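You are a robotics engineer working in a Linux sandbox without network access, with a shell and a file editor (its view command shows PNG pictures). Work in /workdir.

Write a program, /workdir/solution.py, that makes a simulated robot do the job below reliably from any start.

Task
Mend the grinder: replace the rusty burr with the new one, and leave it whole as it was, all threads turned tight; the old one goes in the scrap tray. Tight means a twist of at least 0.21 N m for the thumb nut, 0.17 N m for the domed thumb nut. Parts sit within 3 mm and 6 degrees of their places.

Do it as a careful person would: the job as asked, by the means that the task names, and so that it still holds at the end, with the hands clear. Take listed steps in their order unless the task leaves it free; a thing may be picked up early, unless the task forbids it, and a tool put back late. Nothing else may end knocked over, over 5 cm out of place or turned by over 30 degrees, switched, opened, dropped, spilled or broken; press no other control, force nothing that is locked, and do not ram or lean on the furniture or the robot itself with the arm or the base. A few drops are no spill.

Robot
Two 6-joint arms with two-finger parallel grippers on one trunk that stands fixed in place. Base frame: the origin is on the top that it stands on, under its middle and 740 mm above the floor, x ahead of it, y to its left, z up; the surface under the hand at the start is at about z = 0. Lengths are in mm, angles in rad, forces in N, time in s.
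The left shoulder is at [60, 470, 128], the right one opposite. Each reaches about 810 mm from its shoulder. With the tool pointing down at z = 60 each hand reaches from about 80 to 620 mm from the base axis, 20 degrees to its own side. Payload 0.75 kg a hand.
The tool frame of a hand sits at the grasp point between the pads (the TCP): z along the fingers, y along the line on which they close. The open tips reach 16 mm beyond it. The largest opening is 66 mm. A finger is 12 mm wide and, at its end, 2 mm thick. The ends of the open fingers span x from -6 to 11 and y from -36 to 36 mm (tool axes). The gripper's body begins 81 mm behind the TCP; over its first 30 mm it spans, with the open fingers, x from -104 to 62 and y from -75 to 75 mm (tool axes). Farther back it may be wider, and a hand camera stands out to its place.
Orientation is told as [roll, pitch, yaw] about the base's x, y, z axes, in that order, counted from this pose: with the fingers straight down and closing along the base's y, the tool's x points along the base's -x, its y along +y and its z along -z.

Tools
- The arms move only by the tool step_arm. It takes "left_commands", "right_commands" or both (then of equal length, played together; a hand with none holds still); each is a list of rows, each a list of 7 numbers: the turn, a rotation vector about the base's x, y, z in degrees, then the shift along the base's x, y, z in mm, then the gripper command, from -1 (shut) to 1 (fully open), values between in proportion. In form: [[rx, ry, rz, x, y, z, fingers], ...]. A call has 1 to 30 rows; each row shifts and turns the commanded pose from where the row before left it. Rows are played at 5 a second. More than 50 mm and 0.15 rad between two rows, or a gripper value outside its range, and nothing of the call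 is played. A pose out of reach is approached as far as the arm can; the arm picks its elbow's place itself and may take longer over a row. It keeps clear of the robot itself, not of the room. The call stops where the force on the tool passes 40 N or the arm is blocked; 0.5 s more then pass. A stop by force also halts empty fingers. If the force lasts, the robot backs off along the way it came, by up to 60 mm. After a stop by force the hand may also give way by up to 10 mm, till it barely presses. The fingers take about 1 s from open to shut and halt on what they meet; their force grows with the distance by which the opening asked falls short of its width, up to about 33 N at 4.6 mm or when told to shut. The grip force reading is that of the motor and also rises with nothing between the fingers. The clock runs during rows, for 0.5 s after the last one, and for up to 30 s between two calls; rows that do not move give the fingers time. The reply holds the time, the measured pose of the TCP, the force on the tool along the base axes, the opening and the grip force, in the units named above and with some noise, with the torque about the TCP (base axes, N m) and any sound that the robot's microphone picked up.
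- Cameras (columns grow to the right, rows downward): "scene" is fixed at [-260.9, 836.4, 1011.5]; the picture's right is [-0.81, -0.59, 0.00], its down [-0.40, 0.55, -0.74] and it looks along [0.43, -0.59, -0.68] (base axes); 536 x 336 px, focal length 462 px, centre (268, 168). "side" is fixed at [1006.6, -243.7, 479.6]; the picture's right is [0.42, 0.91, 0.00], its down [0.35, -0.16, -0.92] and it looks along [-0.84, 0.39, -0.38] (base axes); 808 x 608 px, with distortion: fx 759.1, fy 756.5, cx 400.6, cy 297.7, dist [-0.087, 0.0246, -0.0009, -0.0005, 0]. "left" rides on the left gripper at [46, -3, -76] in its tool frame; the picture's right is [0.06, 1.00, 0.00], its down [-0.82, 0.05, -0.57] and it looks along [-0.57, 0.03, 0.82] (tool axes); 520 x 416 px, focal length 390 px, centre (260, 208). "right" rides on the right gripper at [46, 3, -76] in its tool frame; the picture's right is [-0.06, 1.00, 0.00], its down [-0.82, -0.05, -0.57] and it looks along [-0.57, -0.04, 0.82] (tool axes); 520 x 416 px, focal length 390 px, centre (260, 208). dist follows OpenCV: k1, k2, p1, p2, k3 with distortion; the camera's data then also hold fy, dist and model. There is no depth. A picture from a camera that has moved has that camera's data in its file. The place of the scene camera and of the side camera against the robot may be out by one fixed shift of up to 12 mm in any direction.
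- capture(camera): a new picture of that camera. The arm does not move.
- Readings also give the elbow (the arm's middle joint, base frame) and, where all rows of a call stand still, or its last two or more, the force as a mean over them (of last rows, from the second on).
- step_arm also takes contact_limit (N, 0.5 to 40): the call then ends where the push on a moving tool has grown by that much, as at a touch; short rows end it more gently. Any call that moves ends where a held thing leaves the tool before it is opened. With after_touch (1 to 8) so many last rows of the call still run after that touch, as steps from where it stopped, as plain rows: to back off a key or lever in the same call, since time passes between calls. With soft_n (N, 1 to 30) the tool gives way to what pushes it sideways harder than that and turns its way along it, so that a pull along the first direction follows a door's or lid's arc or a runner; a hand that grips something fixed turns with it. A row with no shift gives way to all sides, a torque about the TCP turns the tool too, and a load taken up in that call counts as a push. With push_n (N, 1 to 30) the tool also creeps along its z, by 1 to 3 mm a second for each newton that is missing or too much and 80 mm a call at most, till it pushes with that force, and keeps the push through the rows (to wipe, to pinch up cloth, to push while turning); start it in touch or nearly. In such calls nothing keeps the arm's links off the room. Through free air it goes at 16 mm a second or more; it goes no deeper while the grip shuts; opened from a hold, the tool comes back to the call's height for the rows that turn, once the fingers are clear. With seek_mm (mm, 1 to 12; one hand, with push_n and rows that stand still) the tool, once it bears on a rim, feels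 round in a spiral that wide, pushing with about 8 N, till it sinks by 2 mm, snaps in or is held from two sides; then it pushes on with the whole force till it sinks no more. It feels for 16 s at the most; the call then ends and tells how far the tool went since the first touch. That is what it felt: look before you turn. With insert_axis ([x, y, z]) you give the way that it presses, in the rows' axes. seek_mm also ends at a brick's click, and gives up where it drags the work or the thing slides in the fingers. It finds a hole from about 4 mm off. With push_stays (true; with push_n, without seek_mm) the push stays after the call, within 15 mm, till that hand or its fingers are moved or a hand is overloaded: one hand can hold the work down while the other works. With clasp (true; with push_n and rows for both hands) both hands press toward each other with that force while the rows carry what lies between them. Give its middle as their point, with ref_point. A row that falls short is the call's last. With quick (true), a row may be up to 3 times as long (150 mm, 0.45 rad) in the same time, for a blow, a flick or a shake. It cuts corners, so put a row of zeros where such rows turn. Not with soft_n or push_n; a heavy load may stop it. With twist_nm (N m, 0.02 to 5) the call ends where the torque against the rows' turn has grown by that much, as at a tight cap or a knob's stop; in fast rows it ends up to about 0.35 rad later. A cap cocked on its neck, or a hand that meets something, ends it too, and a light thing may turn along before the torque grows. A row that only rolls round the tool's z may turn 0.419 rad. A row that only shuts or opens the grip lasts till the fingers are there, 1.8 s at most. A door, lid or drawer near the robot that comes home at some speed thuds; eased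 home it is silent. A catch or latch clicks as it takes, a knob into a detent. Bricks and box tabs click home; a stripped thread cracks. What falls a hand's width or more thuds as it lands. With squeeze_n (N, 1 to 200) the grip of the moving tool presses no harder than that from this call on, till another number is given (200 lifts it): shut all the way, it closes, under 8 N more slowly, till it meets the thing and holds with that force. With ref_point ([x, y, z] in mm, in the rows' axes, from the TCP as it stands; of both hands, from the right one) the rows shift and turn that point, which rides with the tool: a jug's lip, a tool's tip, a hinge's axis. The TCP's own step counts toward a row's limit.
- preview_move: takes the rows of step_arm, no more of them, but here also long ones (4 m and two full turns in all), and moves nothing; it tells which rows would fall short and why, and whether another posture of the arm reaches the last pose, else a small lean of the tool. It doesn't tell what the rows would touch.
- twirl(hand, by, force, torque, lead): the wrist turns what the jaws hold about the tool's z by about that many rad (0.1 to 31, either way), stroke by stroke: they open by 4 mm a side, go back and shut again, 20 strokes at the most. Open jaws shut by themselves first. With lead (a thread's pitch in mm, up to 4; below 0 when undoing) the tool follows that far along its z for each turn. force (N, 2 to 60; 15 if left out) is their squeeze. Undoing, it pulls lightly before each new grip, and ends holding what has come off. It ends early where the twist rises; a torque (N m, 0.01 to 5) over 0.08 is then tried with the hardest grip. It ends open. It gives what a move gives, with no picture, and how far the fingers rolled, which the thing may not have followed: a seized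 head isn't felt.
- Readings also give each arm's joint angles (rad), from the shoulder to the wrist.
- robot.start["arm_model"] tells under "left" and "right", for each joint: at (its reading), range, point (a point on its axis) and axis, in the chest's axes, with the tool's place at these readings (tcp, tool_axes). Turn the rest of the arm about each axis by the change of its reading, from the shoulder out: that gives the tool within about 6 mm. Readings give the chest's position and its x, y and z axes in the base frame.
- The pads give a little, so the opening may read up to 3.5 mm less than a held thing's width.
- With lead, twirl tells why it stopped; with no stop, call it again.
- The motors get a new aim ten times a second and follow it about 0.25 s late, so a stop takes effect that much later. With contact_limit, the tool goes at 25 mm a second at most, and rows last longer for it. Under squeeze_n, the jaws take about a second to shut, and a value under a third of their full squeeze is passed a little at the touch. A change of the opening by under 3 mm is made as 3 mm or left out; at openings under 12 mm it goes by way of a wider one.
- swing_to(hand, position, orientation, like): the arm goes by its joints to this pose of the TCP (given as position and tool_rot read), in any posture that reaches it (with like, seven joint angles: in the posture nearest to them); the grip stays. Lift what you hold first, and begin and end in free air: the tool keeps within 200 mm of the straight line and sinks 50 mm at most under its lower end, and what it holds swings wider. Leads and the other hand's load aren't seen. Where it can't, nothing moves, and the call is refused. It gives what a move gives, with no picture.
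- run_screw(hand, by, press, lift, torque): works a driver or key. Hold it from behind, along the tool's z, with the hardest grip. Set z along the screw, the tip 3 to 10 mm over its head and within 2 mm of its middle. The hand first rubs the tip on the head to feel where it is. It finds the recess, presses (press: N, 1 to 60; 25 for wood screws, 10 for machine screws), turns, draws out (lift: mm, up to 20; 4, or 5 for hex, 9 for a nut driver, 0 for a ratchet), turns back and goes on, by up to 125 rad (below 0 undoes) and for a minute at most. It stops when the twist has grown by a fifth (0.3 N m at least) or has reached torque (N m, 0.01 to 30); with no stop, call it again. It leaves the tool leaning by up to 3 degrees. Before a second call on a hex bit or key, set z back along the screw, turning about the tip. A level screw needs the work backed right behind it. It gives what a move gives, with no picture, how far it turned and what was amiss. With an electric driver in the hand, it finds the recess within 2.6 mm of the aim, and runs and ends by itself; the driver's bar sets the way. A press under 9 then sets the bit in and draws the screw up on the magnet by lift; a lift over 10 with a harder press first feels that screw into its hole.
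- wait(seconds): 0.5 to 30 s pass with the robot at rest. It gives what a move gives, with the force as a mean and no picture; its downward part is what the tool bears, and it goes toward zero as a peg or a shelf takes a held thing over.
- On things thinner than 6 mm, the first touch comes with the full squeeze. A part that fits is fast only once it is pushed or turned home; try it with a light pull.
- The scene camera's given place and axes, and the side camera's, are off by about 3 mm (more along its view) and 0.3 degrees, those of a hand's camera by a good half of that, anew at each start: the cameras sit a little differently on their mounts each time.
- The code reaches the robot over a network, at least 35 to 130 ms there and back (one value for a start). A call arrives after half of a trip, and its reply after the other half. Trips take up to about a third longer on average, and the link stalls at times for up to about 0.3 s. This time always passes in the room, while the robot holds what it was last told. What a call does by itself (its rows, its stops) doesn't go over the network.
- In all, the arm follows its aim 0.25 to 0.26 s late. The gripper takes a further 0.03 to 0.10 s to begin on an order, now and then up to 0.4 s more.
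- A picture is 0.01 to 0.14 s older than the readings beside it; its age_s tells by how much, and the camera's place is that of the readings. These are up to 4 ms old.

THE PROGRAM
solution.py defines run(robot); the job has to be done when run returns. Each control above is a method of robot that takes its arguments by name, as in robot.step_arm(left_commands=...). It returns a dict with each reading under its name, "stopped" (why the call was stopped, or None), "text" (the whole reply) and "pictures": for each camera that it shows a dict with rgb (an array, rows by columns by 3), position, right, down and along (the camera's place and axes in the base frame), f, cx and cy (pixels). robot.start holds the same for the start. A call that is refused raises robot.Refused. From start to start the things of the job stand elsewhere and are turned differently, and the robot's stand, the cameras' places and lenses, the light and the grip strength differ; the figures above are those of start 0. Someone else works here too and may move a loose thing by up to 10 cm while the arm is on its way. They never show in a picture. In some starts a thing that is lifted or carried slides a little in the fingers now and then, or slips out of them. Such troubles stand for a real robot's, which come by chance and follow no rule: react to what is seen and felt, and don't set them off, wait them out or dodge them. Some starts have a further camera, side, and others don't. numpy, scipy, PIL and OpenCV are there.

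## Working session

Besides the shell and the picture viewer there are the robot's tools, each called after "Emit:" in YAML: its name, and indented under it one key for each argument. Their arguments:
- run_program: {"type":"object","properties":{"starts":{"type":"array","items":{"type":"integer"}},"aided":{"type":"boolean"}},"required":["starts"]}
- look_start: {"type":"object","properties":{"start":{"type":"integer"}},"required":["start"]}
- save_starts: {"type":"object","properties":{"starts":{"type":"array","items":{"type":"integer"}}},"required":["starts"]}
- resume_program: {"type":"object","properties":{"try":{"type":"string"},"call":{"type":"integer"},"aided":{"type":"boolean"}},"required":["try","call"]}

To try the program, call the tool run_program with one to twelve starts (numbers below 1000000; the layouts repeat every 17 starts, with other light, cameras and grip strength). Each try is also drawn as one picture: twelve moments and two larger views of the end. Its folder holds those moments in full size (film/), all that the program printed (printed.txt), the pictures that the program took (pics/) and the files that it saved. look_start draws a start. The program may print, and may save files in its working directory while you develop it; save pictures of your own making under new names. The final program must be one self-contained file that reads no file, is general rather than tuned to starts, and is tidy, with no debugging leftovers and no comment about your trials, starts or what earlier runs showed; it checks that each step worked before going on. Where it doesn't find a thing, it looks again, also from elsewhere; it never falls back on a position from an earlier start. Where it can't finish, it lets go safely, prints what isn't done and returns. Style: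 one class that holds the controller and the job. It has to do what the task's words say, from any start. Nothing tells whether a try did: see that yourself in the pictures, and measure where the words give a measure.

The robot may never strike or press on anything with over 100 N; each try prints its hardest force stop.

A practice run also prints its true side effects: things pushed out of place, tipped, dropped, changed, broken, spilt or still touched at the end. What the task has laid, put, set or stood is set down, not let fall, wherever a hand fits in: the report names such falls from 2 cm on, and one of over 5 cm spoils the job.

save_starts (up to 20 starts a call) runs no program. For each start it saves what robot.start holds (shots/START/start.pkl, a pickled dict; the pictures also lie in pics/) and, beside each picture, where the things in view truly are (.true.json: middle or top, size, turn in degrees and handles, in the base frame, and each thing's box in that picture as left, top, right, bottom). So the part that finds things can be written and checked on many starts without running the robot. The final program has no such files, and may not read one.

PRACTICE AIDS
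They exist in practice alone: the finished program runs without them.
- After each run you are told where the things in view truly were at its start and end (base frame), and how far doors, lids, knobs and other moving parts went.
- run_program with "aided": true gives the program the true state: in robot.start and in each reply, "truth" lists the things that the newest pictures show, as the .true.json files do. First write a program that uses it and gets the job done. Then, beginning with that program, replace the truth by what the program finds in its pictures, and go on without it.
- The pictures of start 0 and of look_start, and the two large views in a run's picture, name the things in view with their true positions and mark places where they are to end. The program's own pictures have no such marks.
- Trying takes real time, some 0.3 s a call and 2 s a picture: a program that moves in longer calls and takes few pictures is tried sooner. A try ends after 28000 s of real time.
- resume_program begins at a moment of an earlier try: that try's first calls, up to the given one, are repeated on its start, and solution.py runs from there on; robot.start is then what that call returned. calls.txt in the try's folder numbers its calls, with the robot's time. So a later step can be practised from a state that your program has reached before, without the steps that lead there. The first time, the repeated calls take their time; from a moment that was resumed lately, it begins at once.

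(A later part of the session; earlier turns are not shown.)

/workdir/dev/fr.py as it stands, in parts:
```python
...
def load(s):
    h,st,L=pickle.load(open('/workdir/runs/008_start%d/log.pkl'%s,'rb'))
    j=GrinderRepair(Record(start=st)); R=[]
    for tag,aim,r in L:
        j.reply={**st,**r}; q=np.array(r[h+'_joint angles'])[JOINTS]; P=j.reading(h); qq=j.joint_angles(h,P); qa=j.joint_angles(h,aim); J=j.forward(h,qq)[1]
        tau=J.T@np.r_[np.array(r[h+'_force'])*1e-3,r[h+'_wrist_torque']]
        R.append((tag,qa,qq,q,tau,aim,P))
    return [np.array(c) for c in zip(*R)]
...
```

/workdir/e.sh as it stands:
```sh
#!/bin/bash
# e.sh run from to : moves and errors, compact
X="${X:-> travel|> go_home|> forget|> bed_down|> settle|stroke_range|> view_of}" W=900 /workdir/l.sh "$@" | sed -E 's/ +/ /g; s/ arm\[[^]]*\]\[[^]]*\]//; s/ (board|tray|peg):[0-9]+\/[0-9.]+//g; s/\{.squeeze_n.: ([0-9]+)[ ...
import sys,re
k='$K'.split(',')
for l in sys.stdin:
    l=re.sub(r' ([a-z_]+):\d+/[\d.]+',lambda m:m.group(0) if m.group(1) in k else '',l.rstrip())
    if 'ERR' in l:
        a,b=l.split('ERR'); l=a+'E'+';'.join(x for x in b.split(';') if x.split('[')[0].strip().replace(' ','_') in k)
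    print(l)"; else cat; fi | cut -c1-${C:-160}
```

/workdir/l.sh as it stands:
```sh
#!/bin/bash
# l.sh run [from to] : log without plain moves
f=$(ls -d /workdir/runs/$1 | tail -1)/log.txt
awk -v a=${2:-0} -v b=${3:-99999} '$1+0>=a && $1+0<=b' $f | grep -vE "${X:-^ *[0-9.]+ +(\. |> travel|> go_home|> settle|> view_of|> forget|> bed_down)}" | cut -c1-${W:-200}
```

Emit:
run_program:
  starts: [0,1,2,5,9,13,3,6,7,10,11,15]
  aided: true

```text
start 0: the program ran to its end; ended at 188 s after 66 calls; force stops 0; side effects: none; picture: runs/014_start0/film.png
truly, at the start (base frame, mm): spice grinder body middle [303.0, -10.0, 92.0], turned -91.0 degrees; new burr middle [251.0, 347.0, 25.0], turned -138.0 degrees; grinding ring middle [303.0, -10.0, 100.0], turned -91.0 degrees; grinder hopper middle [303.0, -10.0, 130.0], turned -91.0 degrees; grinder crank middle [268.0, -10.0, 172.0], turned -91.0 degrees; thumb nut middle [304.0, 54.0, 122.0], turned -91.0 degrees; thumb nut middle [302.0, -74.0, 122.0], turned -91.0 degrees; domed thumb nut middle [303.0, -10.0, 176.0], turned -89.0 degrees; rusty burr middle [303.0, -10.0, 103.0], turned -91.0 degrees; sumac scrap top [336.0, -187.0, 16.0], turned -89.0 degrees; scrap tray middle [336.0, -187.0, 22.0], turned -89.0 degrees; red t-shirt middle [361.0, 608.0, 38.0], its own corners (two of the hem, then the upper outer ends) [[361.0, 534.0, 1.0], [347.0, 607.0, 1.0], [454.0, 661.0, 1.0], [276.0, 558.0, 1.0]], the middle of its top edge [370.0, 687.0, 7.0], 19% lying open; grey work board middle [331.0, 63.0, 10.0], turned -89.0 degrees
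truly, at the end (base frame, mm): spice grinder body middle [304.0, -11.0, 92.0], turned -91.0 degrees; new burr middle [251.0, 347.0, 25.0], turned -138.0 degrees; grinding ring middle [304.0, -11.0, 100.0], turned -91.0 degrees; grinder hopper middle [304.0, -11.0, 130.0], turned -91.0 degrees; grinder crank middle [268.0, -10.0, 169.0], turned -91.0 degrees; thumb nut middle [306.0, 53.0, 122.0], turned -91.0 degrees; thumb nut middle [303.0, -75.0, 122.0], turned -91.0 degrees; domed thumb nut middle [304.0, -11.0, 179.0], turned 138.0 degrees; rusty burr middle [304.0, -11.0, 103.0], turned -91.0 degrees; sumac scrap top [336.0, -187.0, 16.0], turned -89.0 degrees; grey work board middle [331.0, 63.0, 10.0], turned -89.0 degrees; scrap tray middle [336.0, -187.0, 22.0], turned -89.0 degrees; red t-shirt middle [361.0, 608.0, 38.0], its own corners (two of the hem, then the upper outer ends) [[361.0, 534.0, 1.0], [347.0, 607.0, 1.0], [454.0, 661.0, 1.0], [276.0, 558.0, 1.0]], the middle of its top edge [370.0, 687.0, 7.0], 19% lying open; leaflet middle [605.0, 95.0, 133.0], turned -90.0 degrees
Setback (off dome): stopped in row 6 (right hand): the held thing left the tool; the commanded pose is now the measured one
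Setback (off dome): right hand out of reach, approached as far as the arm can
Setback (off dome): right hand out of reach, approached as far as the arm can
HALT setbacks
END steps 1 clock 188 calls 66 pics 19 wall 351 cpu 23

start 1: the program ran to its end; ended at 753 s after 271 calls; force stops 0; side effects: none; picture: runs/014_start1/film.png
truly, at the start (base frame, mm): spice grinder body middle [397.0, 36.0, 92.0], turned -82.0 degrees; new burr middle [211.0, 161.0, 25.0], turned 47.0 degrees; grinding ring middle [397.0, 36.0, 100.0], turned -82.0 degrees; grinder hopper middle [397.0, 36.0, 130.0], turned -82.0 degrees; grinder crank middle [362.0, 31.0, 172.0], turned -82.0 degrees; thumb nut middle [389.0, 99.0, 122.0], turned -82.0 degrees; thumb nut middle [405.0, -28.0, 122.0], turned -82.0 degrees; domed thumb nut middle [397.0, 36.0, 176.0], turned -82.0 degrees; rusty burr middle [397.0, 36.0, 103.0], turned -82.0 degrees; sumac scrap top [335.0, -170.0, 16.0], turned -90.0 degrees; scrap tray middle [335.0, -170.0, 22.0], turned -90.0 degrees; grey work board middle [335.0, 80.0, 10.0], turned -90.0 degrees; leaflet middle [605.0, 95.0, 133.0], turned -90.0 degrees
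truly, at the end (base frame, mm): spice grinder body middle [397.0, 36.0, 92.0], turned -82.0 degrees; new burr middle [211.0, 161.0, 25.0], turned 47.0 degrees; grinding ring middle [397.0, 36.0, 100.0], turned -82.0 degrees; grinder hopper middle [397.0, 36.0, 130.0], turned -82.0 degrees; grinder crank middle [361.0, 30.0, 169.0], turned -82.0 degrees; thumb nut middle [389.0, 99.0, 122.0], turned -82.0 degrees; thumb nut middle [406.0, -28.0, 122.0], turned -82.0 degrees; domed thumb nut middle [397.0, 36.0, 179.0], turned -4.0 degrees; rusty burr middle [397.0, 36.0, 103.0], turned -82.0 degrees; sumac scrap top [335.0, -170.0, 16.0], turned -90.0 degrees; red t-shirt middle [360.0, 608.0, 38.0], its own corners (two of the hem, then the upper outer ends) [[361.0, 534.0, 1.0], [347.0, 607.0, 1.0], [454.0, 661.0, 1.0], [276.0, 558.0, 1.0]], the middle of its top edge [370.0, 687.0, 7.0], 19% lying open; scrap tray middle [335.0, -170.0, 22.0], turned -90.0 degrees
Setback (off dome): the fingers have missed the domed nut
Setback (off crank): the crank isn't where it was
HALT time
END steps 2 clock 753 calls 271 pics 91 wall 993 cpu 65

start 2: the program ran to its end; ended at 251 s after 99 calls; force stops 0; side effects: sumac crown is still touched; picture: runs/014_start2/film.png
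truly, at the start (base frame, mm): spice grinder body middle [343.0, 104.0, 92.0], turned -133.0 degrees; new burr middle [280.0, 281.0, 25.0], turned -171.0 degrees; grinding ring middle [343.0, 104.0, 100.0], turned -133.0 degrees; grinder hopper middle [343.0, 104.0, 130.0], turned -133.0 degrees; grinder crank middle [317.0, 128.0, 172.0], turned -133.0 degrees; thumb nut middle [387.0, 151.0, 122.0], turned -133.0 degrees; thumb nut middle [299.0, 57.0, 122.0], turned -133.0 degrees; domed thumb nut middle [343.0, 104.0, 176.0], turned -133.0 degrees; rusty burr middle [343.0, 104.0, 103.0], turned -133.0 degrees; sumac scrap top [313.0, -191.0, 16.0], turned -92.0 degrees; grey work board middle [321.0, 59.0, 10.0], turned -92.0 degrees; leaflet middle [605.0, 45.0, 133.0], turned -90.0 degrees; scrap tray middle [313.0, -191.0, 22.0], turned -92.0 degrees
truly, at the end (base frame, mm): spice grinder body middle [343.0, 104.0, 92.0], turned -133.0 degrees; new burr middle [280.0, 281.0, 25.0], turned -171.0 degrees; grinding ring middle [343.0, 104.0, 100.0], turned -133.0 degrees; grinder hopper middle [343.0, 104.0, 130.0], turned -133.0 degrees; grinder crank middle [316.0, 129.0, 169.0], turned -133.0 degrees; thumb nut middle [387.0, 151.0, 122.0], turned -133.0 degrees; thumb nut middle [299.0, 57.0, 122.0], turned -133.0 degrees; domed thumb nut middle [467.0, 295.0, 403.0], turned 150.0 degrees; sumac scrap top [313.0, -191.0, 16.0], turned -92.0 degrees; scrap tray middle [313.0, -191.0, 22.0], turned -92.0 degrees; leaflet middle [605.0, 45.0, 133.0], turned -90.0 degrees
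Setback (off dome): left hand out of reach, approached as far as the arm can
Setback (off dome): left hand out of reach, approached as far as the arm can
Setback (off dome): stopped in row 29 (left hand): the arm was blocked; the commanded pose is now the measured one
HALT setbacks
END steps 1 clock 251 calls 99 pics 26 wall 548 cpu 32

start 5: the program ran to its end; ended at 640 s after 284 calls; force stops 0; side effects: none; picture: runs/014_start5/film.png
truly, at the start (base frame, mm): spice grinder body middle [340.0, 92.0, 92.0], turned -95.0 degrees; new burr middle [167.0, 252.0, 19.0], turned -166.0 degrees; grinding ring middle [340.0, 92.0, 100.0], turned -95.0 degrees; grinder hopper middle [340.0, 92.0, 130.0], turned -95.0 degrees; grinder crank middle [305.0, 95.0, 172.0], turned -95.0 degrees; thumb nut middle [345.0, 156.0, 122.0], turned -95.0 degrees; thumb nut middle [335.0, 28.0, 122.0], turned -95.0 degrees; domed thumb nut middle [340.0, 92.0, 176.0], turned -93.0 degrees; rusty burr middle [340.0, 92.0, 103.0], turned -95.0 degrees; sumac scrap top [335.0, -220.0, 16.0], turned -90.0 degrees; grey work board middle [335.0, 30.0, 10.0], turned -90.0 degrees; scrap tray middle [335.0, -220.0, 22.0], turned -90.0 degrees; leaflet middle [605.0, 45.0, 133.0], turned -90.0 degrees
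truly, at the end (base frame, mm): spice grinder body middle [337.0, 91.0, 92.0], turned -96.0 degrees; new burr middle [166.0, 252.0, 19.0], turned -166.0 degrees; grinding ring middle [337.0, 91.0, 100.0], turned -96.0 degrees; grinder hopper middle [337.0, 91.0, 130.0], turned -96.0 degrees; grinder crank middle [302.0, 97.0, 172.0], turned -100.0 degrees; thumb nut middle [344.0, 155.0, 122.0], turned -96.0 degrees; thumb nut middle [330.0, 27.0, 122.0], turned -96.0 degrees; domed thumb nut middle [337.0, 91.0, 176.0], turned -11.0 degrees; rusty burr middle [337.0, 91.0, 103.0], turned -96.0 degrees; sumac scrap top [335.0, -220.0, 16.0], turned -90.0 degrees; red t-shirt middle [361.0, 558.0, 38.0], its own corners (two of the hem, then the upper outer ends) [[361.0, 484.0, 1.0], [347.0, 557.0, 1.0], [454.0, 611.0, 1.0], [276.0, 508.0, 1.0]], the middle of its top edge [370.0, 637.0, 7.0], 19% lying open; scrap tray middle [335.0, -220.0, 22.0], turned -90.0 degrees
Setback (off dome): left hand out of reach, approached as far as the arm can
Setback (on dome): the domed nut has shifted in the fingers
The grinder is mended.
END steps 7 clock 640 calls 284 pics 76 wall 1371 cpu 40

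start 9: the program ran to its end; ended at 700 s after 322 calls; force stops 0; side effects: none; picture: runs/014_start9/film.png
truly, at the start (base frame, mm): spice grinder body middle [298.0, 31.0, 92.0], turned -51.0 degrees; new burr middle [196.0, 327.0, 25.0], turned 6.0 degrees; grinding ring middle [298.0, 31.0, 100.0], turned -51.0 degrees; grinder hopper middle [298.0, 31.0, 130.0], turned -51.0 degrees; grinder crank middle [271.0, 9.0, 172.0], turned -51.0 degrees; thumb nut middle [258.0, 81.0, 122.0], turned -51.0 degrees; thumb nut middle [339.0, -19.0, 122.0], turned -51.0 degrees; domed thumb nut middle [298.0, 31.0, 176.0], turned -50.0 degrees; rusty burr middle [298.0, 31.0, 103.0], turned -51.0 degrees; sumac scrap top [335.0, -170.0, 16.0], turned -90.0 degrees; scrap tray middle [335.0, -170.0, 22.0], turned -90.0 degrees; grey work board middle [335.0, 80.0, 10.0], turned -90.0 degrees; leaflet middle [607.0, 106.0, 133.0], turned -90.0 degrees
truly, at the end (base frame, mm): spice grinder body middle [298.0, 32.0, 92.0], turned -51.0 degrees; new burr middle [196.0, 327.0, 25.0], turned 6.0 degrees; grinding ring middle [298.0, 32.0, 100.0], turned -51.0 degrees; grinder hopper middle [298.0, 32.0, 130.0], turned -51.0 degrees; grinder crank middle [269.0, 12.0, 172.0], turned -56.0 degrees; thumb nut middle [258.0, 81.0, 122.0], turned -51.0 degrees; thumb nut middle [339.0, -18.0, 122.0], turned -51.0 degrees; domed thumb nut middle [298.0, 32.0, 176.0], turned -119.0 degrees; rusty burr middle [298.0, 32.0, 103.0], turned -51.0 degrees; sumac scrap top [335.0, -170.0, 16.0], turned -90.0 degrees; red t-shirt middle [360.0, 608.0, 38.0], its own corners (two of the hem, then the upper outer ends) [[361.0, 534.0, 1.0], [347.0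, 607.0, 1.0], [454.0, 661.0, 1.0], [276.0, 558.0, 1.0]], the middle of its top edge [370.0, 687.0, 7.0], 19% lying open; scrap tray middle [335.0, -170.0, 22.0], turned -90.0 degrees
Setback (on dome): the domed nut has shifted in the fingers
Setback (on dome): stopped in row 17 (left hand): the held thing left the tool; the commanded pose is now the measured one
The grinder is mended.
END steps 7 clock 700 calls 322 pics 82 wall 1503 cpu 40

start 13: the program ran to its end; ended at 351 s after 145 calls; force stops 0; side effects: none; picture: runs/014_start13/film.png
truly, at the start (base frame, mm): spice grinder body middle [370.0, 167.0, 92.0], turned -99.0 degrees; new burr middle [218.0, 253.0, 25.0], turned 37.0 degrees; grinding ring middle [370.0, 167.0, 100.0], turned -99.0 degrees; grinder hopper middle [370.0, 167.0, 130.0], turned -99.0 degrees; grinder crank middle [335.0, 172.0, 172.0], turned -99.0 degrees; thumb nut middle [380.0, 230.0, 122.0], turned -99.0 degrees; thumb nut middle [360.0, 103.0, 122.0], turned -99.0 degrees; domed thumb nut middle [370.0, 167.0, 176.0], turned -99.0 degrees; rusty burr middle [370.0, 167.0, 103.0], turned -99.0 degrees; sumac scrap top [315.0, -250.0, 16.0], turned -92.0 degrees; grey work board middle [323.0, 0.0, 10.0], turned -92.0 degrees; scrap tray middle [315.0, -250.0, 22.0], turned -92.0 degrees; leaflet middle [605.0, 95.0, 133.0], turned -90.0 degrees
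truly, at the end (base frame, mm): spice grinder body middle [370.0, 167.0, 92.0], turned -99.0 degrees; new burr middle [218.0, 253.0, 25.0], turned 37.0 degrees; grinding ring middle [370.0, 167.0, 100.0], turned -99.0 degrees; grinder hopper middle [370.0, 167.0, 130.0], turned -99.0 degrees; grinder crank middle [218.0, 178.0, 24.0], turned 167.0 degrees; thumb nut middle [380.0, 230.0, 122.0], turned -99.0 degrees; thumb nut middle [360.0, 103.0, 122.0], turned -99.0 degrees; domed thumb nut middle [236.0, 74.0, 23.0], turned 101.0 degrees; sumac scrap top [315.0, -250.0, 16.0], turned -92.0 degrees; grey work board middle [323.0, 0.0, 10.0], turned -92.0 degrees; scrap tray middle [315.0, -250.0, 22.0], turned -92.0 degrees; white pastry box left front ear middle [133.0, 248.0, -168.0], turned to -0.0 degrees (shut 90.0, open 0.0); white pastry box front wall middle [135.0, 125.0, -168.0], turned to -0.0 degrees (shut 90.0, open 0.0); white pastry box wall top middle [110.0, 125.0, -168.0], turned to -0.0 degrees (shut 90.0, open 0.0); leaflet middle [605.0, 95.0, 133.0], turned -90.0 degrees; white pastry box inner wall middle [86.0, 125.0, -168.0], turned to 0.0 degrees (shut 90.0, open 0.0)
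truly, parts that move: white pastry box front wall turns from 90 (shut) to 0 (open) degrees: -0 at the start, -0 to -0 on the way, -0 at the end; white pastry box right front ear turns from 90 (shut) to 0 (open) degrees: -0 at the start, -0 to -0 on the way, -0 at the end; white pastry box left front ear turns from 90 (shut) to 0 (open) degrees: -0 at the start, -0 to -0 on the way, -0 at the end; white pastry box wall top turns from 90 (shut) to 0 (open) degrees: -0 at the start, -0 to -0 on the way, -0 at the end; white pastry box inner wall turns from 90 (shut) to 0 (open) degrees: 0 at the start, 0 to 0 on the way, 0 at the end
Setback (off crank): the crank isn't where it was
Setback (on crank): no grip brings the crank to its place
Setback (on crank): no grip brings the crank to its place
HALT setbacks
END steps 3 clock 351 calls 145 pics 38 wall 725 cpu 36

start 3: the program ran to its end; ended at 490 s after 248 calls; force stops 0; side effects: sumac crown is still touched; picture: runs/014_start3/film.png
truly, at the start (base frame, mm): spice grinder body middle [366.0, 74.0, 92.0], turned -75.0 degrees; new burr middle [275.0, 225.0, 25.0], turned -144.0 degrees; grinding ring middle [366.0, 74.0, 100.0], turned -75.0 degrees; grinder hopper middle [366.0, 74.0, 130.0], turned -75.0 degrees; grinder crank middle [332.0, 65.0, 172.0], turned -75.0 degrees; thumb nut middle [350.0, 136.0, 122.0], turned -75.0 degrees; thumb nut middle [383.0, 12.0, 122.0], turned -75.0 degrees; domed thumb nut middle [366.0, 74.0, 176.0], turned -75.0 degrees; rusty burr middle [366.0, 74.0, 103.0], turned -75.0 degrees; sumac scrap top [314.0, -201.0, 16.0], turned -91.0 degrees; scrap tray middle [314.0, -201.0, 22.0], turned -91.0 degrees; grey work board middle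 [317.0, 49.0, 10.0], turned -91.0 degrees; leaflet middle [607.0, 90.0, 133.0], turned -90.0 degrees
truly, at the end (base frame, mm): spice grinder body middle [357.0, 59.0, 92.0], turned -66.0 degrees; new burr middle [275.0, 225.0, 25.0], turned -144.0 degrees; grinding ring middle [357.0, 59.0, 100.0], turned -66.0 degrees; grinder hopper middle [357.0, 59.0, 130.0], turned -66.0 degrees; grinder crank middle [325.0, 45.0, 172.0], turned -66.0 degrees; thumb nut middle [331.0, 118.0, 122.0], turned -66.0 degrees; thumb nut middle [383.0, 1.0, 128.0], turned 0.0 degrees; domed thumb nut middle [357.0, 59.0, 176.0], turned -66.0 degrees; rusty burr middle [356.0, 59.0, 103.0], turned -66.0 degrees; sumac scrap top [314.0, -201.0, 16.0], turned -91.0 degrees; grey work board middle [317.0, 49.0, 10.0], turned -91.0 degrees; leaflet middle [607.0, 90.0, 133.0], turned -90.0 degrees; scrap tray middle [314.0, -201.0, 22.0], turned -91.0 degrees
Setback (off nut): the fingers have missed the second nut
Setback (off nut): stopped in row 5 (left hand): the held thing left the tool; the commanded pose is now the measured one
Setback (off nut): the hand has met something
HALT setbacks
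END steps 1 clock 490 calls 248 pics 33 wall 1050 cpu 27

start 6: the program ran to its end; ended at 655 s after 331 calls; force stops 0; side effects: none; picture: runs/014_start6/film.png
truly, at the start (base frame, mm): spice grinder body middle [347.0, 145.0, 92.0], turned -139.0 degrees; new burr middle [180.0, 318.0, 25.0], turned -104.0 degrees; grinding ring middle [347.0, 145.0, 100.0], turned -139.0 degrees; grinder hopper middle [347.0, 145.0, 130.0], turned -139.0 degrees; grinder crank middle [324.0, 171.0, 172.0], turned -139.0 degrees; thumb nut middle [395.0, 187.0, 122.0], turned -139.0 degrees; thumb nut middle [298.0, 103.0, 122.0], turned -139.0 degrees; domed thumb nut middle [347.0, 145.0, 176.0], turned -139.0 degrees; rusty burr middle [347.0, 145.0, 103.0], turned -139.0 degrees; sumac scrap top [316.0, -155.0, 16.0], turned -91.0 degrees; scrap tray middle [316.0, -155.0, 22.0], turned -91.0 degrees; grey work board middle [321.0, 95.0, 10.0], turned -91.0 degrees; leaflet middle [605.0, 95.0, 133.0], turned -90.0 degrees; red t-shirt middle [361.0, 608.0, 38.0], its own corners (two of the hem, then the upper outer ends) [[361.0, 534.0, 1.0], [347.0, 607.0, 1.0], [454.0, 661.0, 1.0], [276.0, 558.0, 1.0]], the middle of its top edge [370.0, 687.0, 7.0], 19% lying open
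truly, at the end (base frame, mm): spice grinder body middle [351.0, 153.0, 92.0], turned -136.0 degrees; new burr middle [180.0, 317.0, 25.0], turned -104.0 degrees; grinding ring middle [351.0, 153.0, 100.0], turned -136.0 degrees; grinder hopper middle [351.0, 153.0, 130.0], turned -136.0 degrees; grinder crank middle [327.0, 179.0, 172.0], turned -136.0 degrees; thumb nut middle [397.0, 197.0, 122.0], turned -120.0 degrees; thumb nut middle [305.0, 109.0, 122.0], turned -136.0 degrees; domed thumb nut middle [351.0, 153.0, 176.0], turned -136.0 degrees; rusty burr middle [351.0, 153.0, 103.0], turned -137.0 degrees; sumac scrap top [315.0, -155.0, 16.0], turned -91.0 degrees; red t-shirt middle [361.0, 608.0, 38.0], its own corners (two of the hem, then the upper outer ends) [[361.0, 534.0, 1.0], [347.0, 607.0, 1.0], [454.0, 661.0, 1.0], [276.0, 558.0, 1.0]], the middle of its top edge [370.0, 687.0, 7.0], 19% lying open; scrap tray middle [315.0, -155.0, 22.0], turned -91.0 degrees
The grinder is mended.
END steps 5 clock 655 calls 331 pics 45 wall 1831 cpu 44

start 7: the program ran to its end; ended at 663 s after 343 calls; force stops 0; side effects: none; picture: runs/014_start7/film.png
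truly, at the start (base frame, mm): spice grinder body middle [354.0, 105.0, 92.0], turned -80.0 degrees; new burr middle [213.0, 138.0, 25.0], turned -26.0 degrees; grinding ring middle [354.0, 105.0, 100.0], turned -80.0 degrees; grinder hopper middle [354.0, 105.0, 130.0], turned -80.0 degrees; grinder crank middle [320.0, 99.0, 172.0], turned -80.0 degrees; thumb nut middle [344.0, 168.0, 122.0], turned -80.0 degrees; thumb nut middle [365.0, 42.0, 122.0], turned -80.0 degrees; domed thumb nut middle [354.0, 105.0, 176.0], turned -80.0 degrees; rusty burr middle [354.0, 105.0, 103.0], turned -80.0 degrees; sumac scrap top [312.0, -249.0, 16.0], turned -90.0 degrees; grey work board middle [312.0, 1.0, 10.0], turned -90.0 degrees; scrap tray middle [312.0, -249.0, 22.0], turned -90.0 degrees; leaflet middle [583.0, 32.0, 133.0], turned -90.0 degrees; red t-shirt middle [360.0, 508.0, 38.0], its own corners (two of the hem, then the upper outer ends) [[361.0, 434.0, 1.0], [347.0, 507.0, 1.0], [454.0, 561.0, 1.0], [276.0, 458.0, 1.0]], the middle of its top edge [370.0, 587.0, 7.0], 19% lying open
truly, at the end (base frame, mm): spice grinder body middle [354.0, 105.0, 92.0], turned -81.0 degrees; new burr middle [213.0, 138.0, 25.0], turned -26.0 degrees; grinding ring middle [354.0, 105.0, 100.0], turned -81.0 degrees; grinder hopper middle [354.0, 105.0, 130.0], turned -81.0 degrees; grinder crank middle [319.0, 100.0, 172.0], turned -81.0 degrees; thumb nut middle [344.0, 169.0, 122.0], turned -81.0 degrees; thumb nut middle [363.0, 42.0, 122.0], turned 35.0 degrees; domed thumb nut middle [354.0, 105.0, 176.0], turned -81.0 degrees; rusty burr middle [353.0, 106.0, 103.0], turned -81.0 degrees; sumac scrap top [312.0, -249.0, 16.0], turned -90.0 degrees; red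 t-shirt middle [360.0, 508.0, 38.0], its own corners (two of the hem, then the upper outer ends) [[361.0, 434.0, 1.0], [347.0, 507.0, 1.0], [454.0, 561.0, 1.0], [276.0, 458.0, 1.0]], the middle of its top edge [370.0, 587.0, 7.0], 19% lying open; scrap tray middle [312.0, -249.0, 22.0], turned -90.0 degrees
The grinder is mended.
END steps 5 clock 663 calls 343 pics 44 wall 1538 cpu 36

start 10: the program ran to its end; ended at 620 s after 326 calls; force stops 0; side effects: none; picture: runs/014_start10/film.png
truly, at the start (base frame, mm): spice grinder body middle [322.0, -34.0, 92.0], turned -88.0 degrees; new burr middle [163.0, 209.0, 25.0], turned -18.0 degrees; grinding ring middle [322.0, -34.0, 100.0], turned -88.0 degrees; grinder hopper middle [322.0, -34.0, 130.0], turned -88.0 degrees; grinder crank middle [287.0, -35.0, 172.0], turned -88.0 degrees; thumb nut middle [320.0, 30.0, 122.0], turned -88.0 degrees; thumb nut middle [324.0, -98.0, 122.0], turned -88.0 degrees; domed thumb nut middle [322.0, -34.0, 176.0], turned -88.0 degrees; rusty burr middle [322.0, -34.0, 103.0], turned -88.0 degrees; sumac scrap top [324.0, -264.0, 16.0], turned -88.0 degrees; scrap tray middle [324.0, -264.0, 22.0], turned -88.0 degrees; grey work board middle [316.0, -14.0, 10.0], turned -88.0 degrees; leaflet middle [605.0, -5.0, 133.0], turned -90.0 degrees
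truly, at the end (base frame, mm): spice grinder body middle [320.0, -30.0, 92.0], turned -86.0 degrees; new burr middle [163.0, 209.0, 25.0], turned -18.0 degrees; grinding ring middle [320.0, -30.0, 100.0], turned -87.0 degrees; grinder hopper middle [320.0, -30.0, 130.0], turned -86.0 degrees; grinder crank middle [285.0, -32.0, 172.0], turned -86.0 degrees; thumb nut middle [316.0, 34.0, 122.0], turned -66.0 degrees; thumb nut middle [324.0, -94.0, 122.0], turned -86.0 degrees; domed thumb nut middle [320.0, -30.0, 176.0], turned -86.0 degrees; sumac scrap top [324.0, -263.0, 16.0], turned -88.0 degrees; red t-shirt middle [360.0, 508.0, 38.0], its own corners (two of the hem, then the upper outer ends) [[361.0, 434.0, 1.0], [347.0, 507.0, 1.0], [454.0, 561.0, 1.0], [276.0, 458.0, 1.0]], the middle of its top edge [370.0, 587.0, 7.0], 19% lying open; scrap tray middle [324.0, -263.0, 22.0], turned -88.0 degrees
Setback (on nut): the hand has met something
The grinder is mended.
END steps 5 clock 620 calls 326 pics 50 wall 1556 cpu 31

start 11: the program ran to its end; ended at 704 s after 355 calls; force stops 0; side effects: none; picture: runs/014_start11/film.png
truly, at the start (base frame, mm): spice grinder body middle [263.0, 46.0, 92.0], turned -94.0 degrees; new burr middle [182.0, 284.0, 25.0], turned -96.0 degrees; grinding ring middle [263.0, 46.0, 100.0], turned -94.0 degrees; grinder hopper middle [263.0, 46.0, 130.0], turned -94.0 degrees; grinder crank middle [228.0, 48.0, 172.0], turned -94.0 degrees; thumb nut middle [267.0, 110.0, 122.0], turned -94.0 degrees; thumb nut middle [259.0, -18.0, 122.0], turned -94.0 degrees; domed thumb nut middle [263.0, 46.0, 176.0], turned -93.0 degrees; rusty burr middle [263.0, 46.0, 103.0], turned -94.0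 degrees; sumac scrap top [335.0, -170.0, 16.0], turned -90.0 degrees; scrap tray middle [335.0, -170.0, 22.0], turned -90.0 degrees; grey work board middle [335.0, 80.0, 10.0], turned -90.0 degrees; leaflet middle [605.0, 95.0, 133.0], turned -90.0 degrees
truly, at the end (base frame, mm): spice grinder body middle [257.0, 40.0, 92.0], turned -97.0 degrees; new burr middle [182.0, 284.0, 25.0], turned -96.0 degrees; grinding ring middle [257.0, 40.0, 100.0], turned -97.0 degrees; grinder hopper middle [257.0, 40.0, 130.0], turned -97.0 degrees; grinder crank middle [222.0, 45.0, 172.0], turned -97.0 degrees; thumb nut middle [265.0, 104.0, 122.0], turned -97.0 degrees; thumb nut middle [249.0, -23.0, 122.0], turned -50.0 degrees; domed thumb nut middle [257.0, 40.0, 176.0], turned -97.0 degrees; sumac scrap top [335.0, -170.0, 16.0], turned -90.0 degrees; red t-shirt middle [360.0, 608.0, 38.0], its own corners (two of the hem, then the upper outer ends) [[361.0, 534.0, 1.0], [347.0, 607.0, 1.0], [454.0, 661.0, 1.0], [276.0, 558.0, 1.0]], the middle of its top edge [370.0, 687.0, 7.0], 19% lying open; scrap tray middle [335.0, -170.0, 22.0], turned -90.0 degrees
Setback (off nut): stopped in row 6 (right hand): the held thing left the tool; the commanded pose is now the measured one
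The grinder is mended.
END steps 5 clock 704 calls 355 pics 49 wall 1651 cpu 41

start 15: the program ran to its end; ended at 692 s after 335 calls; force stops 0; side effects: none; picture: runs/014_start15/film.png
truly, at the start (base frame, mm): spice grinder body middle [334.0, -35.0, 92.0], turned -68.0 degrees; new burr middle [208.0, 155.0, 25.0], turned 53.0 degrees; grinding ring middle [334.0, -35.0, 100.0], turned -68.0 degrees; grinder hopper middle [334.0, -35.0, 130.0], turned -68.0 degrees; grinder crank middle [301.0, -48.0, 172.0], turned -68.0 degrees; thumb nut middle [310.0, 25.0, 122.0], turned -68.0 degrees; thumb nut middle [357.0, -94.0, 122.0], turned -68.0 degrees; domed thumb nut middle [334.0, -35.0, 176.0], turned -68.0 degrees; rusty burr middle [334.0, -35.0, 103.0], turned -68.0 degrees; sumac scrap top [328.0, -235.0, 16.0], turned -88.0 degrees; scrap tray middle [328.0, -235.0, 22.0], turned -88.0 degrees; grey work board middle [320.0, 14.0, 10.0], turned -88.0 degrees; leaflet middle [605.0, -5.0, 133.0], turned -90.0 degrees
truly, at the end (base frame, mm): spice grinder body middle [330.0, -41.0, 92.0], turned -72.0 degrees; new burr middle [208.0, 155.0, 25.0], turned 53.0 degrees; grinding ring middle [330.0, -41.0, 100.0], turned -72.0 degrees; grinder hopper middle [330.0, -41.0, 130.0], turned -72.0 degrees; grinder crank middle [297.0, -52.0, 172.0], turned -72.0 degrees; thumb nut middle [311.0, 20.0, 122.0], turned -72.0 degrees; thumb nut middle [350.0, -102.0, 122.0], turned -27.0 degrees; domed thumb nut middle [330.0, -41.0, 176.0], turned -72.0 degrees; rusty burr middle [330.0, -41.0, 103.0], turned -72.0 degrees; sumac scrap top [328.0, -235.0, 16.0], turned -88.0 degrees; red t-shirt middle [361.0, 508.0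, 38.0], its own corners (two of the hem, then the upper outer ends) [[361.0, 434.0, 1.0], [347.0, 507.0, 1.0], [454.0, 561.0, 1.0], [276.0, 458.0, 1.0]], the middle of its top edge [370.0, 587.0, 7.0], 19% lying open; scrap tray middle [328.0, -235.0, 22.0], turned -88.0 degrees
Setback (off nut): stopped in row 4 (right hand): the held thing left the tool; the commanded pose is now the measured one
The grinder is mended.
END steps 5 clock 692 calls 335 pics 47 wall 1649 cpu 34
```

```bash
cd /workdir; K=body,domed_nut C=175 ./e.sh 014_start0 95 190 | cut -c1-175 | head -70
```

```text
 95.3 . l37 [253.0 368.6 116.7] y-83 l0 F[-2.4 1.3 -1.4] T0.02 w66.0 miss[1.6 1.3 -0.7][-0.3 -0.0 0.3]
 95.3 < examine = True
 95.3 < search = True
 95.3 #13 l
 96.3 . l1 [252.7 368.3 116.8] y-83 l0 F[-3.5 0.0 -0.8] T0.00 w66.0
 96.3 ==== step 1 call 27 wall 153 cpu 21: off dome
 96.3 > unscrew(domed nut)
 96.3 > approach(right, domed nut, _, 25)
 101.3 . l21 [283.8 432.6 288.6] y0 l0 F[-0.7 0.7 -3.1] T0.05 w66.0 miss[3.8 0.2 -1.4][0.1 0.0 0.1]
 107.3 . r27 [306.1 -8.7 220.2] y-96 l2 F[4.8 9.4 3.9] T-0.03 w34.1 miss[-0.6 2.5 -12.3][-1.6 -0.0 -0.0]
 107.3 #14 r body:89/0.89 domed_nut:66/0.83 E body[3.9 -0.2 -0.0] y0.3; domed nut[3.9 -0.3 0.4] t0/0
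 109.9 . r8 [306.8 -10.6 217.9] y-96 l1 F[-0.6 -1.6 -3.8] T0.00 w34.1 miss[-0.0 -0.2 0.4][0.3 0.1 0.0]
 109.9 #15 r body:77/0.88 domed_nut:68/0.84 E body[4.0 -0.0 -0.0] y0.4; domed nut[4.0 -0.1 0.4] t0/0
 112.8 . r10 [306.2 -10.4 204.5] y-96 l0 F[4.0 9.4 4.0] T-0.01 w34.1 miss[-0.8 -0.4 3.0][0.3 -0.2 0.2]
 112.8 #16 r body:83/0.88 domed_nut:83/0.89 E body[3.8 0.1 -0.0] y0.4; domed nut[3.8 0.1 0.4] t0/0
 115.8 . r9 [306.2 -11.0 185.4] y-96 l0 F[-3.3 -3.0 -3.8] T-0.03 w34.1 miss[-0.6 -1.1 -2.1][-0.2 0.1 -0.0]
 115.8 #17 r body:96/0.89 domed_nut:97/0.81 E body[3.7 0.1 -0.0] y0.4; domed nut[3.8 0.1 0.5] t0/0
 118.3 . r8 [306.3 -10.5 190.1] y-96 l0 F[-0.9 -0.9 -1.5] T-0.04 w34.1 miss[-0.5 -0.7 2.6][0.1 0.0 -0.1]
 120.5 . r8 [306.3 -10.0 187.9] y-96 l0 F[6.5 13.2 6.8] T-0.05 w34.1 miss[-0.5 -0.2 0.4][0.1 -0.1 0.1]
 121.6 . r1 [306.7 -10.4 188.0] y-96 l0 F[-8.7 -15.9 -8.1] T-0.01 w23.9 sq200
 125.2 . r15 [306.5 -10.2 188.9] y-142 l0 F[-4.3 -8.2 0.3] T-0.01 w23.9
 125.2 > comes_free(right)
 127.4 . r8 [306.9 -10.4 189.2] y-142 l1 F[-5.0 -10.7 -6.3] T0.05 w23.9 miss[0.4 -0.2 -5.2][-1.0 0.5 -0.1]
 128.3 . r1 [306.9 -10.5 189.2] y-142 l1 F[7.3 13.4 9.9] T-0.02 w23.9
 128.3 < comes_free = False
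 132.2 . r15 [307.2 -10.4 181.3] y-95 l1 F[-1.7 -2.6 -5.3] T0.01 w34.1
 132.2 #18 r body:101/0.89 domed_nut:98/0.79 E body[3.0 0.9 -0.0] y0.1; domed nut[3.1 0.9 0.5] t0/0
 134.8 . r8 [308.0 -10.9 187.8] y-96 l0 F[0.1 0.1 -0.7] T0.04 w34.1 miss[1.0 -0.8 0.3][0.0 0.0 0.0]
 137.0 . r8 [305.8 -10.2 188.6] y-96 l0 F[3.3 7.6 4.5] T-0.06 w34.1 miss[-1.2 -0.1 1.1][0.1 -0.1 0.0]
 139.2 . r8 [307.5 -11.0 185.4] y-96 l0 F[0.6 0.5 -0.8] T-0.02 w34.1 miss[0.5 -0.9 -2.1][-0.4 0.1 -0.1]
 140.2 . r1 [307.0 -10.6 185.4] y-96 l0 F[0.7 -0.3 -0.3] T-0.03 w23.9 sq200
 143.8 . r15 [306.7 -10.2 186.1] y-141 l1 F[-3.1 -3.4 -0.1] T-0.03 w23.9
 143.8 > comes_free(right)
 146.0 . r8 [307.1 -10.5 186.2] y-142 l2 F[2.7 6.7 1.4] T0.00 w23.9 miss[0.4 -0.3 -5.4][-0.8 0.5 -0.1]
 146.8 . r1 [307.1 -10.6 186.1] y-142 l1 F[6.2 11.3 7.4] T0.03 w23.9
 146.8 < comes_free = False
 150.6 . r15 [307.8 -9.3 183.7] y-95 l1 F[2.2 4.0 1.5] T0.02 w34.1
 150.6 #19 r body:109/0.88 domed_nut:95/0.86 E body[3.3 0.6 -0.0] y-0.1; domed nut[3.3 0.6 0.4] t0/0
 153.2 . r8 [307.9 -9.6 185.6] y-96 l0 F[8.6 14.8 7.1] T-0.01 w34.1 miss[0.6 0.8 -2.9][-0.0 0.1 0.0]
 155.4 . r8 [307.1 -9.9 188.7] y-96 l0 F[-3.8 -5.7 -6.0] T0.02 w34.1 miss[-0.2 0.5 0.2][0.0 0.0 0.0]
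 156.8 . r1 [307.5 -9.7 188.8] y-96 l0 F[-0.3 0.5 -0.6] T-0.04 w24.4 sq18
 160.4 . r15 [307.6 -10.1 189.8] y-142 l0 F[0.2 2.2 -0.5] T-0.03 w24.4
 160.4 > comes_free(right)
 162.6 . r8 [307.2 -10.4 194.5] y-141 l1 F[8.1 15.0 9.6] T0.03 w23.9 miss[-0.4 -0.3 -0.8][-0.6 0.5 0.2]
 164.6 . r9 [307.4 -10.6 206.3] y-142 l1 F[-7.0 -14.1 -7.3] T0.03 w8.3 ['stopped in row 6 (right hand): the held thing left the tool; the commanded pose is now the measured on
 164.6 !! SETBACK stopped in row 6 (right hand): the held thing left the tool; the commanded pose is now the measured one
 164.6 > recover()
 164.6 > put_away(right)
 164.6 > lower_away(right)
 164.6 > back_off(right)
 165.4 . r1 [307.7 -8.8 220.0] y-142 l1 F[-7.6 -14.1 -9.2] T-0.02 w0.0
 166.8 . r1 [308.1 -9.1 221.4] y-142 l1 F[-3.4 -5.9 -3.3] T-0.02 w34.1
 166.8 > unscrew(domed nut)
 166.8 > approach(right, domed nut, _, 25)
 179.6 . r97 [308.6 -7.9 234.2] y25 l2 F[3.9 6.2 -0.2] T0.01 w34.1
 179.6 !! SETBACK right hand out of reach, approached as far as the arm can
 179.6 > recover()
 179.6 > put_away(right)
 179.6 > lower_away(right)
 179.6 > back_off(right)
 180.8 . r1 [308.4 -8.9 242.3] y25 l3 F[-0.4 0.1 -3.6] T-0.05 w34.1
 180.8 !! SETBACK right hand out of reach, approached as far as the arm can
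 180.8 > unscrew(domed nut)
 180.8 > approach(right, domed nut, _, 25)
 188.3 . r43 [309.3 -14.8 262.8] y-78 l4 F[-2.3 -4.4 -1.9] T0.03 w34.1
 188.3 !! SETBACK right hand out of reach, approached as far as the arm can
 188.3 END steps 1 clock 188 calls 66 pics 19 wall 351 cpu 23
```

```bash
cd /workdir && python3 - <<'P'
import pickle,glob
for f in sorted(glob.glob('runs/014_start[25]/s/[0-9]*.pkl')):
    r=pickle.load(open(f,'rb'))['before']['reply']
    for k in r:
        if 'reach' in k: print(f,k,r[k])
P
grep -h "out of reach" runs/0*/printed.txt | cut -c1-260 | sort | uniq -c | sort -rn | head -5; K=body,second_nut C=150 ./e.sh 014_start3 130 330 | grep -v "comes_free(" | cut -c1-150 | tail -62
```

```text
      3 Setback (off dome): left hand out of reach, approached as far as the arm can
      3 Setback (find the things): left hand out of reach, approached as far as the arm can
      2 core.Setback: left hand out of reach, approached as far as the arm can
      2 Setback (off dome): right hand out of reach, approached as far as the arm can
      1 left_gripper_force: 0.0 dict_keys(['stopped', 'text', 'clock', 'left_position', 'left_tool_rot', 'left_force', 'left_wrist_torque', 'left_grip_width', 'left_gripper_force', 'left_joint angles', 'left_elbow', 'left hand out of reach, approached as far as the ar
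 230.2 . l5 [385.4 11.0 147.2] y-121 l2 F[1.7 -2.3 1.7] T0.02 w37.3
 230.2 #26 l body:58/0.88 second_nut:128/0.86 E body[2.4 -1.3 -0.0] y-0.3; second nut[2.1 -1.2 0.9] t3/0
 232.8 . l8 [384.8 12.8 139.5] y-122 l1 F[3.2 -2.4 -1.3] T-0.03 w37.3 miss[0.3 1.8 -0.9][0.2 -0.1 0.0]
 234.9 . l8 [384.5 11.7 141.6] y-122 l1 F[3.1 -3.9 -0.1] T-0.03 w37.3 miss[-0.0 0.7 1.2][-0.1 -0.0 -0.1]
 236.3 . l1 [385.0 11.5 141.9] y-122 l1 F[-10.2 17.6 -9.7] T0.00 w25.4 sq18
 237.9 . l5 [385.2 11.6 141.8] y-33 l2 F[11.8 -18.1 8.2] T0.00 w25.4
 239.7 . l5 [384.5 11.2 152.0] y-121 l2 F[1.3 -3.1 2.8] T0.03 w37.3
 241.9 . l8 [383.9 11.0 146.9] y-122 l2 F[-4.7 7.1 -3.5] T0.04 w37.3 miss[-0.6 0.0 6.3][-0.5 -0.4 0.2]
 244.1 . l8 [386.2 11.2 140.1] y-122 l1 F[4.7 -8.0 2.7] T-0.02 w37.3 miss[1.7 0.2 -0.5][0.1 0.0 0.0]
 246.2 . l8 [384.6 10.8 136.1] y-122 l1 F[6.5 -10.2 4.2] T0.01 w37.3 miss[0.1 -0.2 -4.5][0.1 0.1 -0.2]
 247.6 . l1 [384.1 10.6 136.1] y-122 l1 F[-1.3 1.1 -0.2] T0.03 w25.3 sq18
 249.1 . l5 [386.1 11.1 136.3] y-33 l1 F[14.0 -18.6 6.6] T-0.05 w25.3
 250.9 . l5 [384.2 11.4 140.9] y-121 l1 F[-9.0 13.4 -6.5] T-0.04 w37.3
 252.3 . l1 [384.8 11.5 141.9] y-121 l1 F[-1.4 2.5 -0.4] T0.00 w25.4 sq18
 254.0 . l5 [385.0 11.6 141.9] y-32 l2 F[-8.4 12.9 -1.7] T-0.05 w25.3
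 255.8 . l5 [385.0 10.9 148.2] y-121 l2 F[-11.8 18.2 -5.8] T0.01 w37.3
 257.9 . l8 [385.3 9.2 138.6] y-122 l1 F[9.1 -14.4 4.1] T0.00 w37.3 miss[0.8 -1.8 -2.5][0.1 0.2 0.1]
 260.1 . l8 [383.4 11.0 139.9] y-122 l1 F[10.3 -15.5 4.6] T-0.01 w37.3 miss[-1.1 0.0 -1.2][0.2 0.1 -0.1]
 262.3 . l8 [383.6 9.9 145.5] y-122 l1 F[-3.7 3.7 -2.8] T-0.02 w37.3 miss[-0.9 -1.1 4.4][-0.4 -0.2 -0.1]
 263.6 . l1 [383.8 10.0 143.4] y-122 l1 F[-11.3 17.4 -9.0] T0.04 w25.4 sq18
 265.2 . l5 [386.3 10.9 143.3] y-33 l2 F[4.2 -4.4 -0.1] T-0.07 w25.3
 267.1 . l5 [384.9 11.7 151.8] y-121 l2 F[-12.4 17.9 -6.9] T0.02 w37.3
 267.1 #27 l body:58/0.90 second_nut:125/0.85 E body[2.4 -1.3 -0.0] y-0.3; second nut[2.0 -1.2 0.9] t3/0
 269.7 . l8 [383.0 10.9 144.0] y-122 l1 F[-3.4 3.8 -0.9] T0.05 w37.3 miss[-1.4 -0.0 2.6][-0.1 -0.0 0.1]
 272.0 . l8 [384.7 12.9 135.9] y-122 l1 F[9.0 -13.6 3.2] T0.00 w37.3 miss[0.3 2.0 -5.5][0.4 0.1 -0.0]
 274.3 . l8 [384.1 10.7 139.9] y-122 l1 F[6.1 -10.8 2.3] T-0.02 w37.3 miss[-0.3 -0.2 -1.5][-0.1 -0.0 -0.1]
 275.6 . l1 [384.3 10.6 140.1] y-122 l1 F[1.4 -2.1 -0.3] T-0.04 w25.4 sq18
 277.4 . l5 [385.9 11.1 140.5] y-32 l1 F[4.7 -5.4 0.2] T-0.01 w25.3
 279.5 . l8 [385.8 11.1 140.6] y-32 l2 F[-4.7 5.0 -4.7] T0.03 w25.3 miss[-0.0 -0.1 -5.4][0.0 -0.1 0.1]
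 280.3 . l1 [385.9 11.1 140.7] y-32 l2 F[-13.6 18.3 -8.4] T0.07 w25.3
 280.3 < comes_free = False
 282.1 . l5 [387.1 10.8 152.4] y-121 l2 F[-12.4 17.7 -6.4] T-0.01 w37.3
 284.3 . l8 [386.4 10.1 135.9] y-122 l1 F[7.7 -12.6 0.9] T0.01 w37.3 miss[2.0 -0.9 -5.8][0.4 0.3 0.1]
 286.5 . l8 [384.3 10.6 146.1] y-122 l2 F[9.6 -14.4 4.6] T0.05 w37.3 miss[-0.1 -0.4 4.4][-0.5 -0.4 0.0]
 288.6 . l8 [385.9 10.7 140.4] y-122 l1 F[7.6 -12.1 1.4] T-0.01 w37.3 miss[1.5 -0.3 -1.3][0.2 0.3 -0.0]
 290.0 . l1 [384.8 11.3 140.4] y-122 l1 F[-2.2 1.4 0.3] T0.03 w25.4 sq18
 291.9 . l5 [385.1 11.5 140.5] y-32 l2 F[7.6 -10.8 3.7] T-0.08 w25.3
 294.0 . l8 [384.7 12.1 141.5] y-32 l2 F[-7.6 12.5 -10.0] T-0.04 w25.3 miss[-0.4 0.6 -4.5][-0.1 -0.4 0.0]
 294.8 . l1 [384.6 12.3 141.7] y-32 l2 F[3.8 -6.3 -0.4] T0.04 w25.3
 294.8 < comes_free = False
 296.6 . l5 [383.6 12.6 146.2] y-121 l2 F[-7.7 11.9 -5.6] T-0.01 w37.3
 298.7 . l8 [382.1 10.8 143.9] y-122 l1 F[10.8 -16.6 4.8] T0.01 w37.3 miss[-2.3 -0.2 2.0][0.2 -0.0 -0.0]
 300.9 . l8 [385.4 10.7 137.9] y-122 l1 F[13.8 -20.2 4.5] T0.00 w37.3 miss[1.0 -0.3 -4.0][0.3 0.2 -0.1]
 303.2 . l8 [384.9 12.2 142.4] y-122 l2 F[-2.6 3.4 -4.0] T-0.01 w37.3 miss[0.5 1.2 0.5][-0.1 -0.1 0.1]
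 304.6 . l1 [385.2 12.7 144.6] y-122 l2 F[-2.4 4.5 -1.6] T-0.01 w25.4 sq18
 306.2 . l5 [383.6 12.6 144.5] y-33 l2 F[-5.2 7.6 -2.3] T-0.02 w25.3
 308.4 . l8 [383.2 12.9 145.0] y-33 l3 F[-3.8 7.1 -6.9] T-0.07 w25.3 miss[-0.4 0.3 -5.0][-0.2 -0.1 0.1]
 309.1 . l1 [383.2 12.7 144.7] y-33 l3 F[10.5 -14.8 0.6] T0.03 w25.3
 309.1 < comes_free = False
 310.9 . l5 [382.2 13.6 145.9] y-122 l2 F[5.5 -8.4 1.7] T0.03 w37.3
 313.0 . l8 [384.2 12.8 149.8] y-122 l2 F[-1.2 1.1 -1.0] T-0.02 w37.3 miss[-0.2 1.8 7.6][-0.7 -0.3 0.0]
 315.4 . l8 [384.8 10.2 152.4] y-122 l2 F[-3.6 5.6 -0.4] T0.04 w37.3 miss[0.4 -0.8 10.2][-0.4 -0.5 0.1]
 317.6 . l8 [382.3 11.2 133.5] y-122 l1 F[-3.6 5.0 -4.5] T0.03 w37.3 miss[-2.1 0.2 -8.7][0.7 0.4 -0.0]
 319.1 . l1 [384.0 10.6 133.8] y-122 l1 F[-3.1 5.3 -2.4] T0.02 w25.3 sq18
 320.7 . l5 [385.3 11.3 133.5] y-33 l2 F[11.2 -15.2 6.3] T-0.03 w25.3
 322.8 . l8 [385.2 11.4 133.7] y-33 l2 F[0.4 -1.3 0.1] T0.00 w25.2 miss[-0.1 0.1 -5.3][-0.5 -0.2 -0.0]
 323.6 . l1 [385.2 11.4 133.6] y-33 l2 F[12.2 -17.9 8.4] T0.01 w25.2
 323.6 < comes_free = False
 325.5 . l5 [384.2 12.4 138.0] y-122 l2 F[-4.2 6.5 -2.5] T0.04 w37.2
 325.5 #28 l body:55/0.88 second_nut:141/0.78 E body[2.2 -1.3 -0.0] y-0.5; second nut[2.7 -1.3 0.9] t3/0
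 328.1 . l9 [384.4 11.6 141.5] y-122 l1 F[8.7 -13.1 4.8] T0.00 w37.2 miss[0.2 0.8 -0.9][-0.3 -0.1 0.0]
 329.5 . l1 [384.3 11.7 143.9] y-122 l1 F[7.1 -10.6 5.0] T0.00 w25.4 sq18
```

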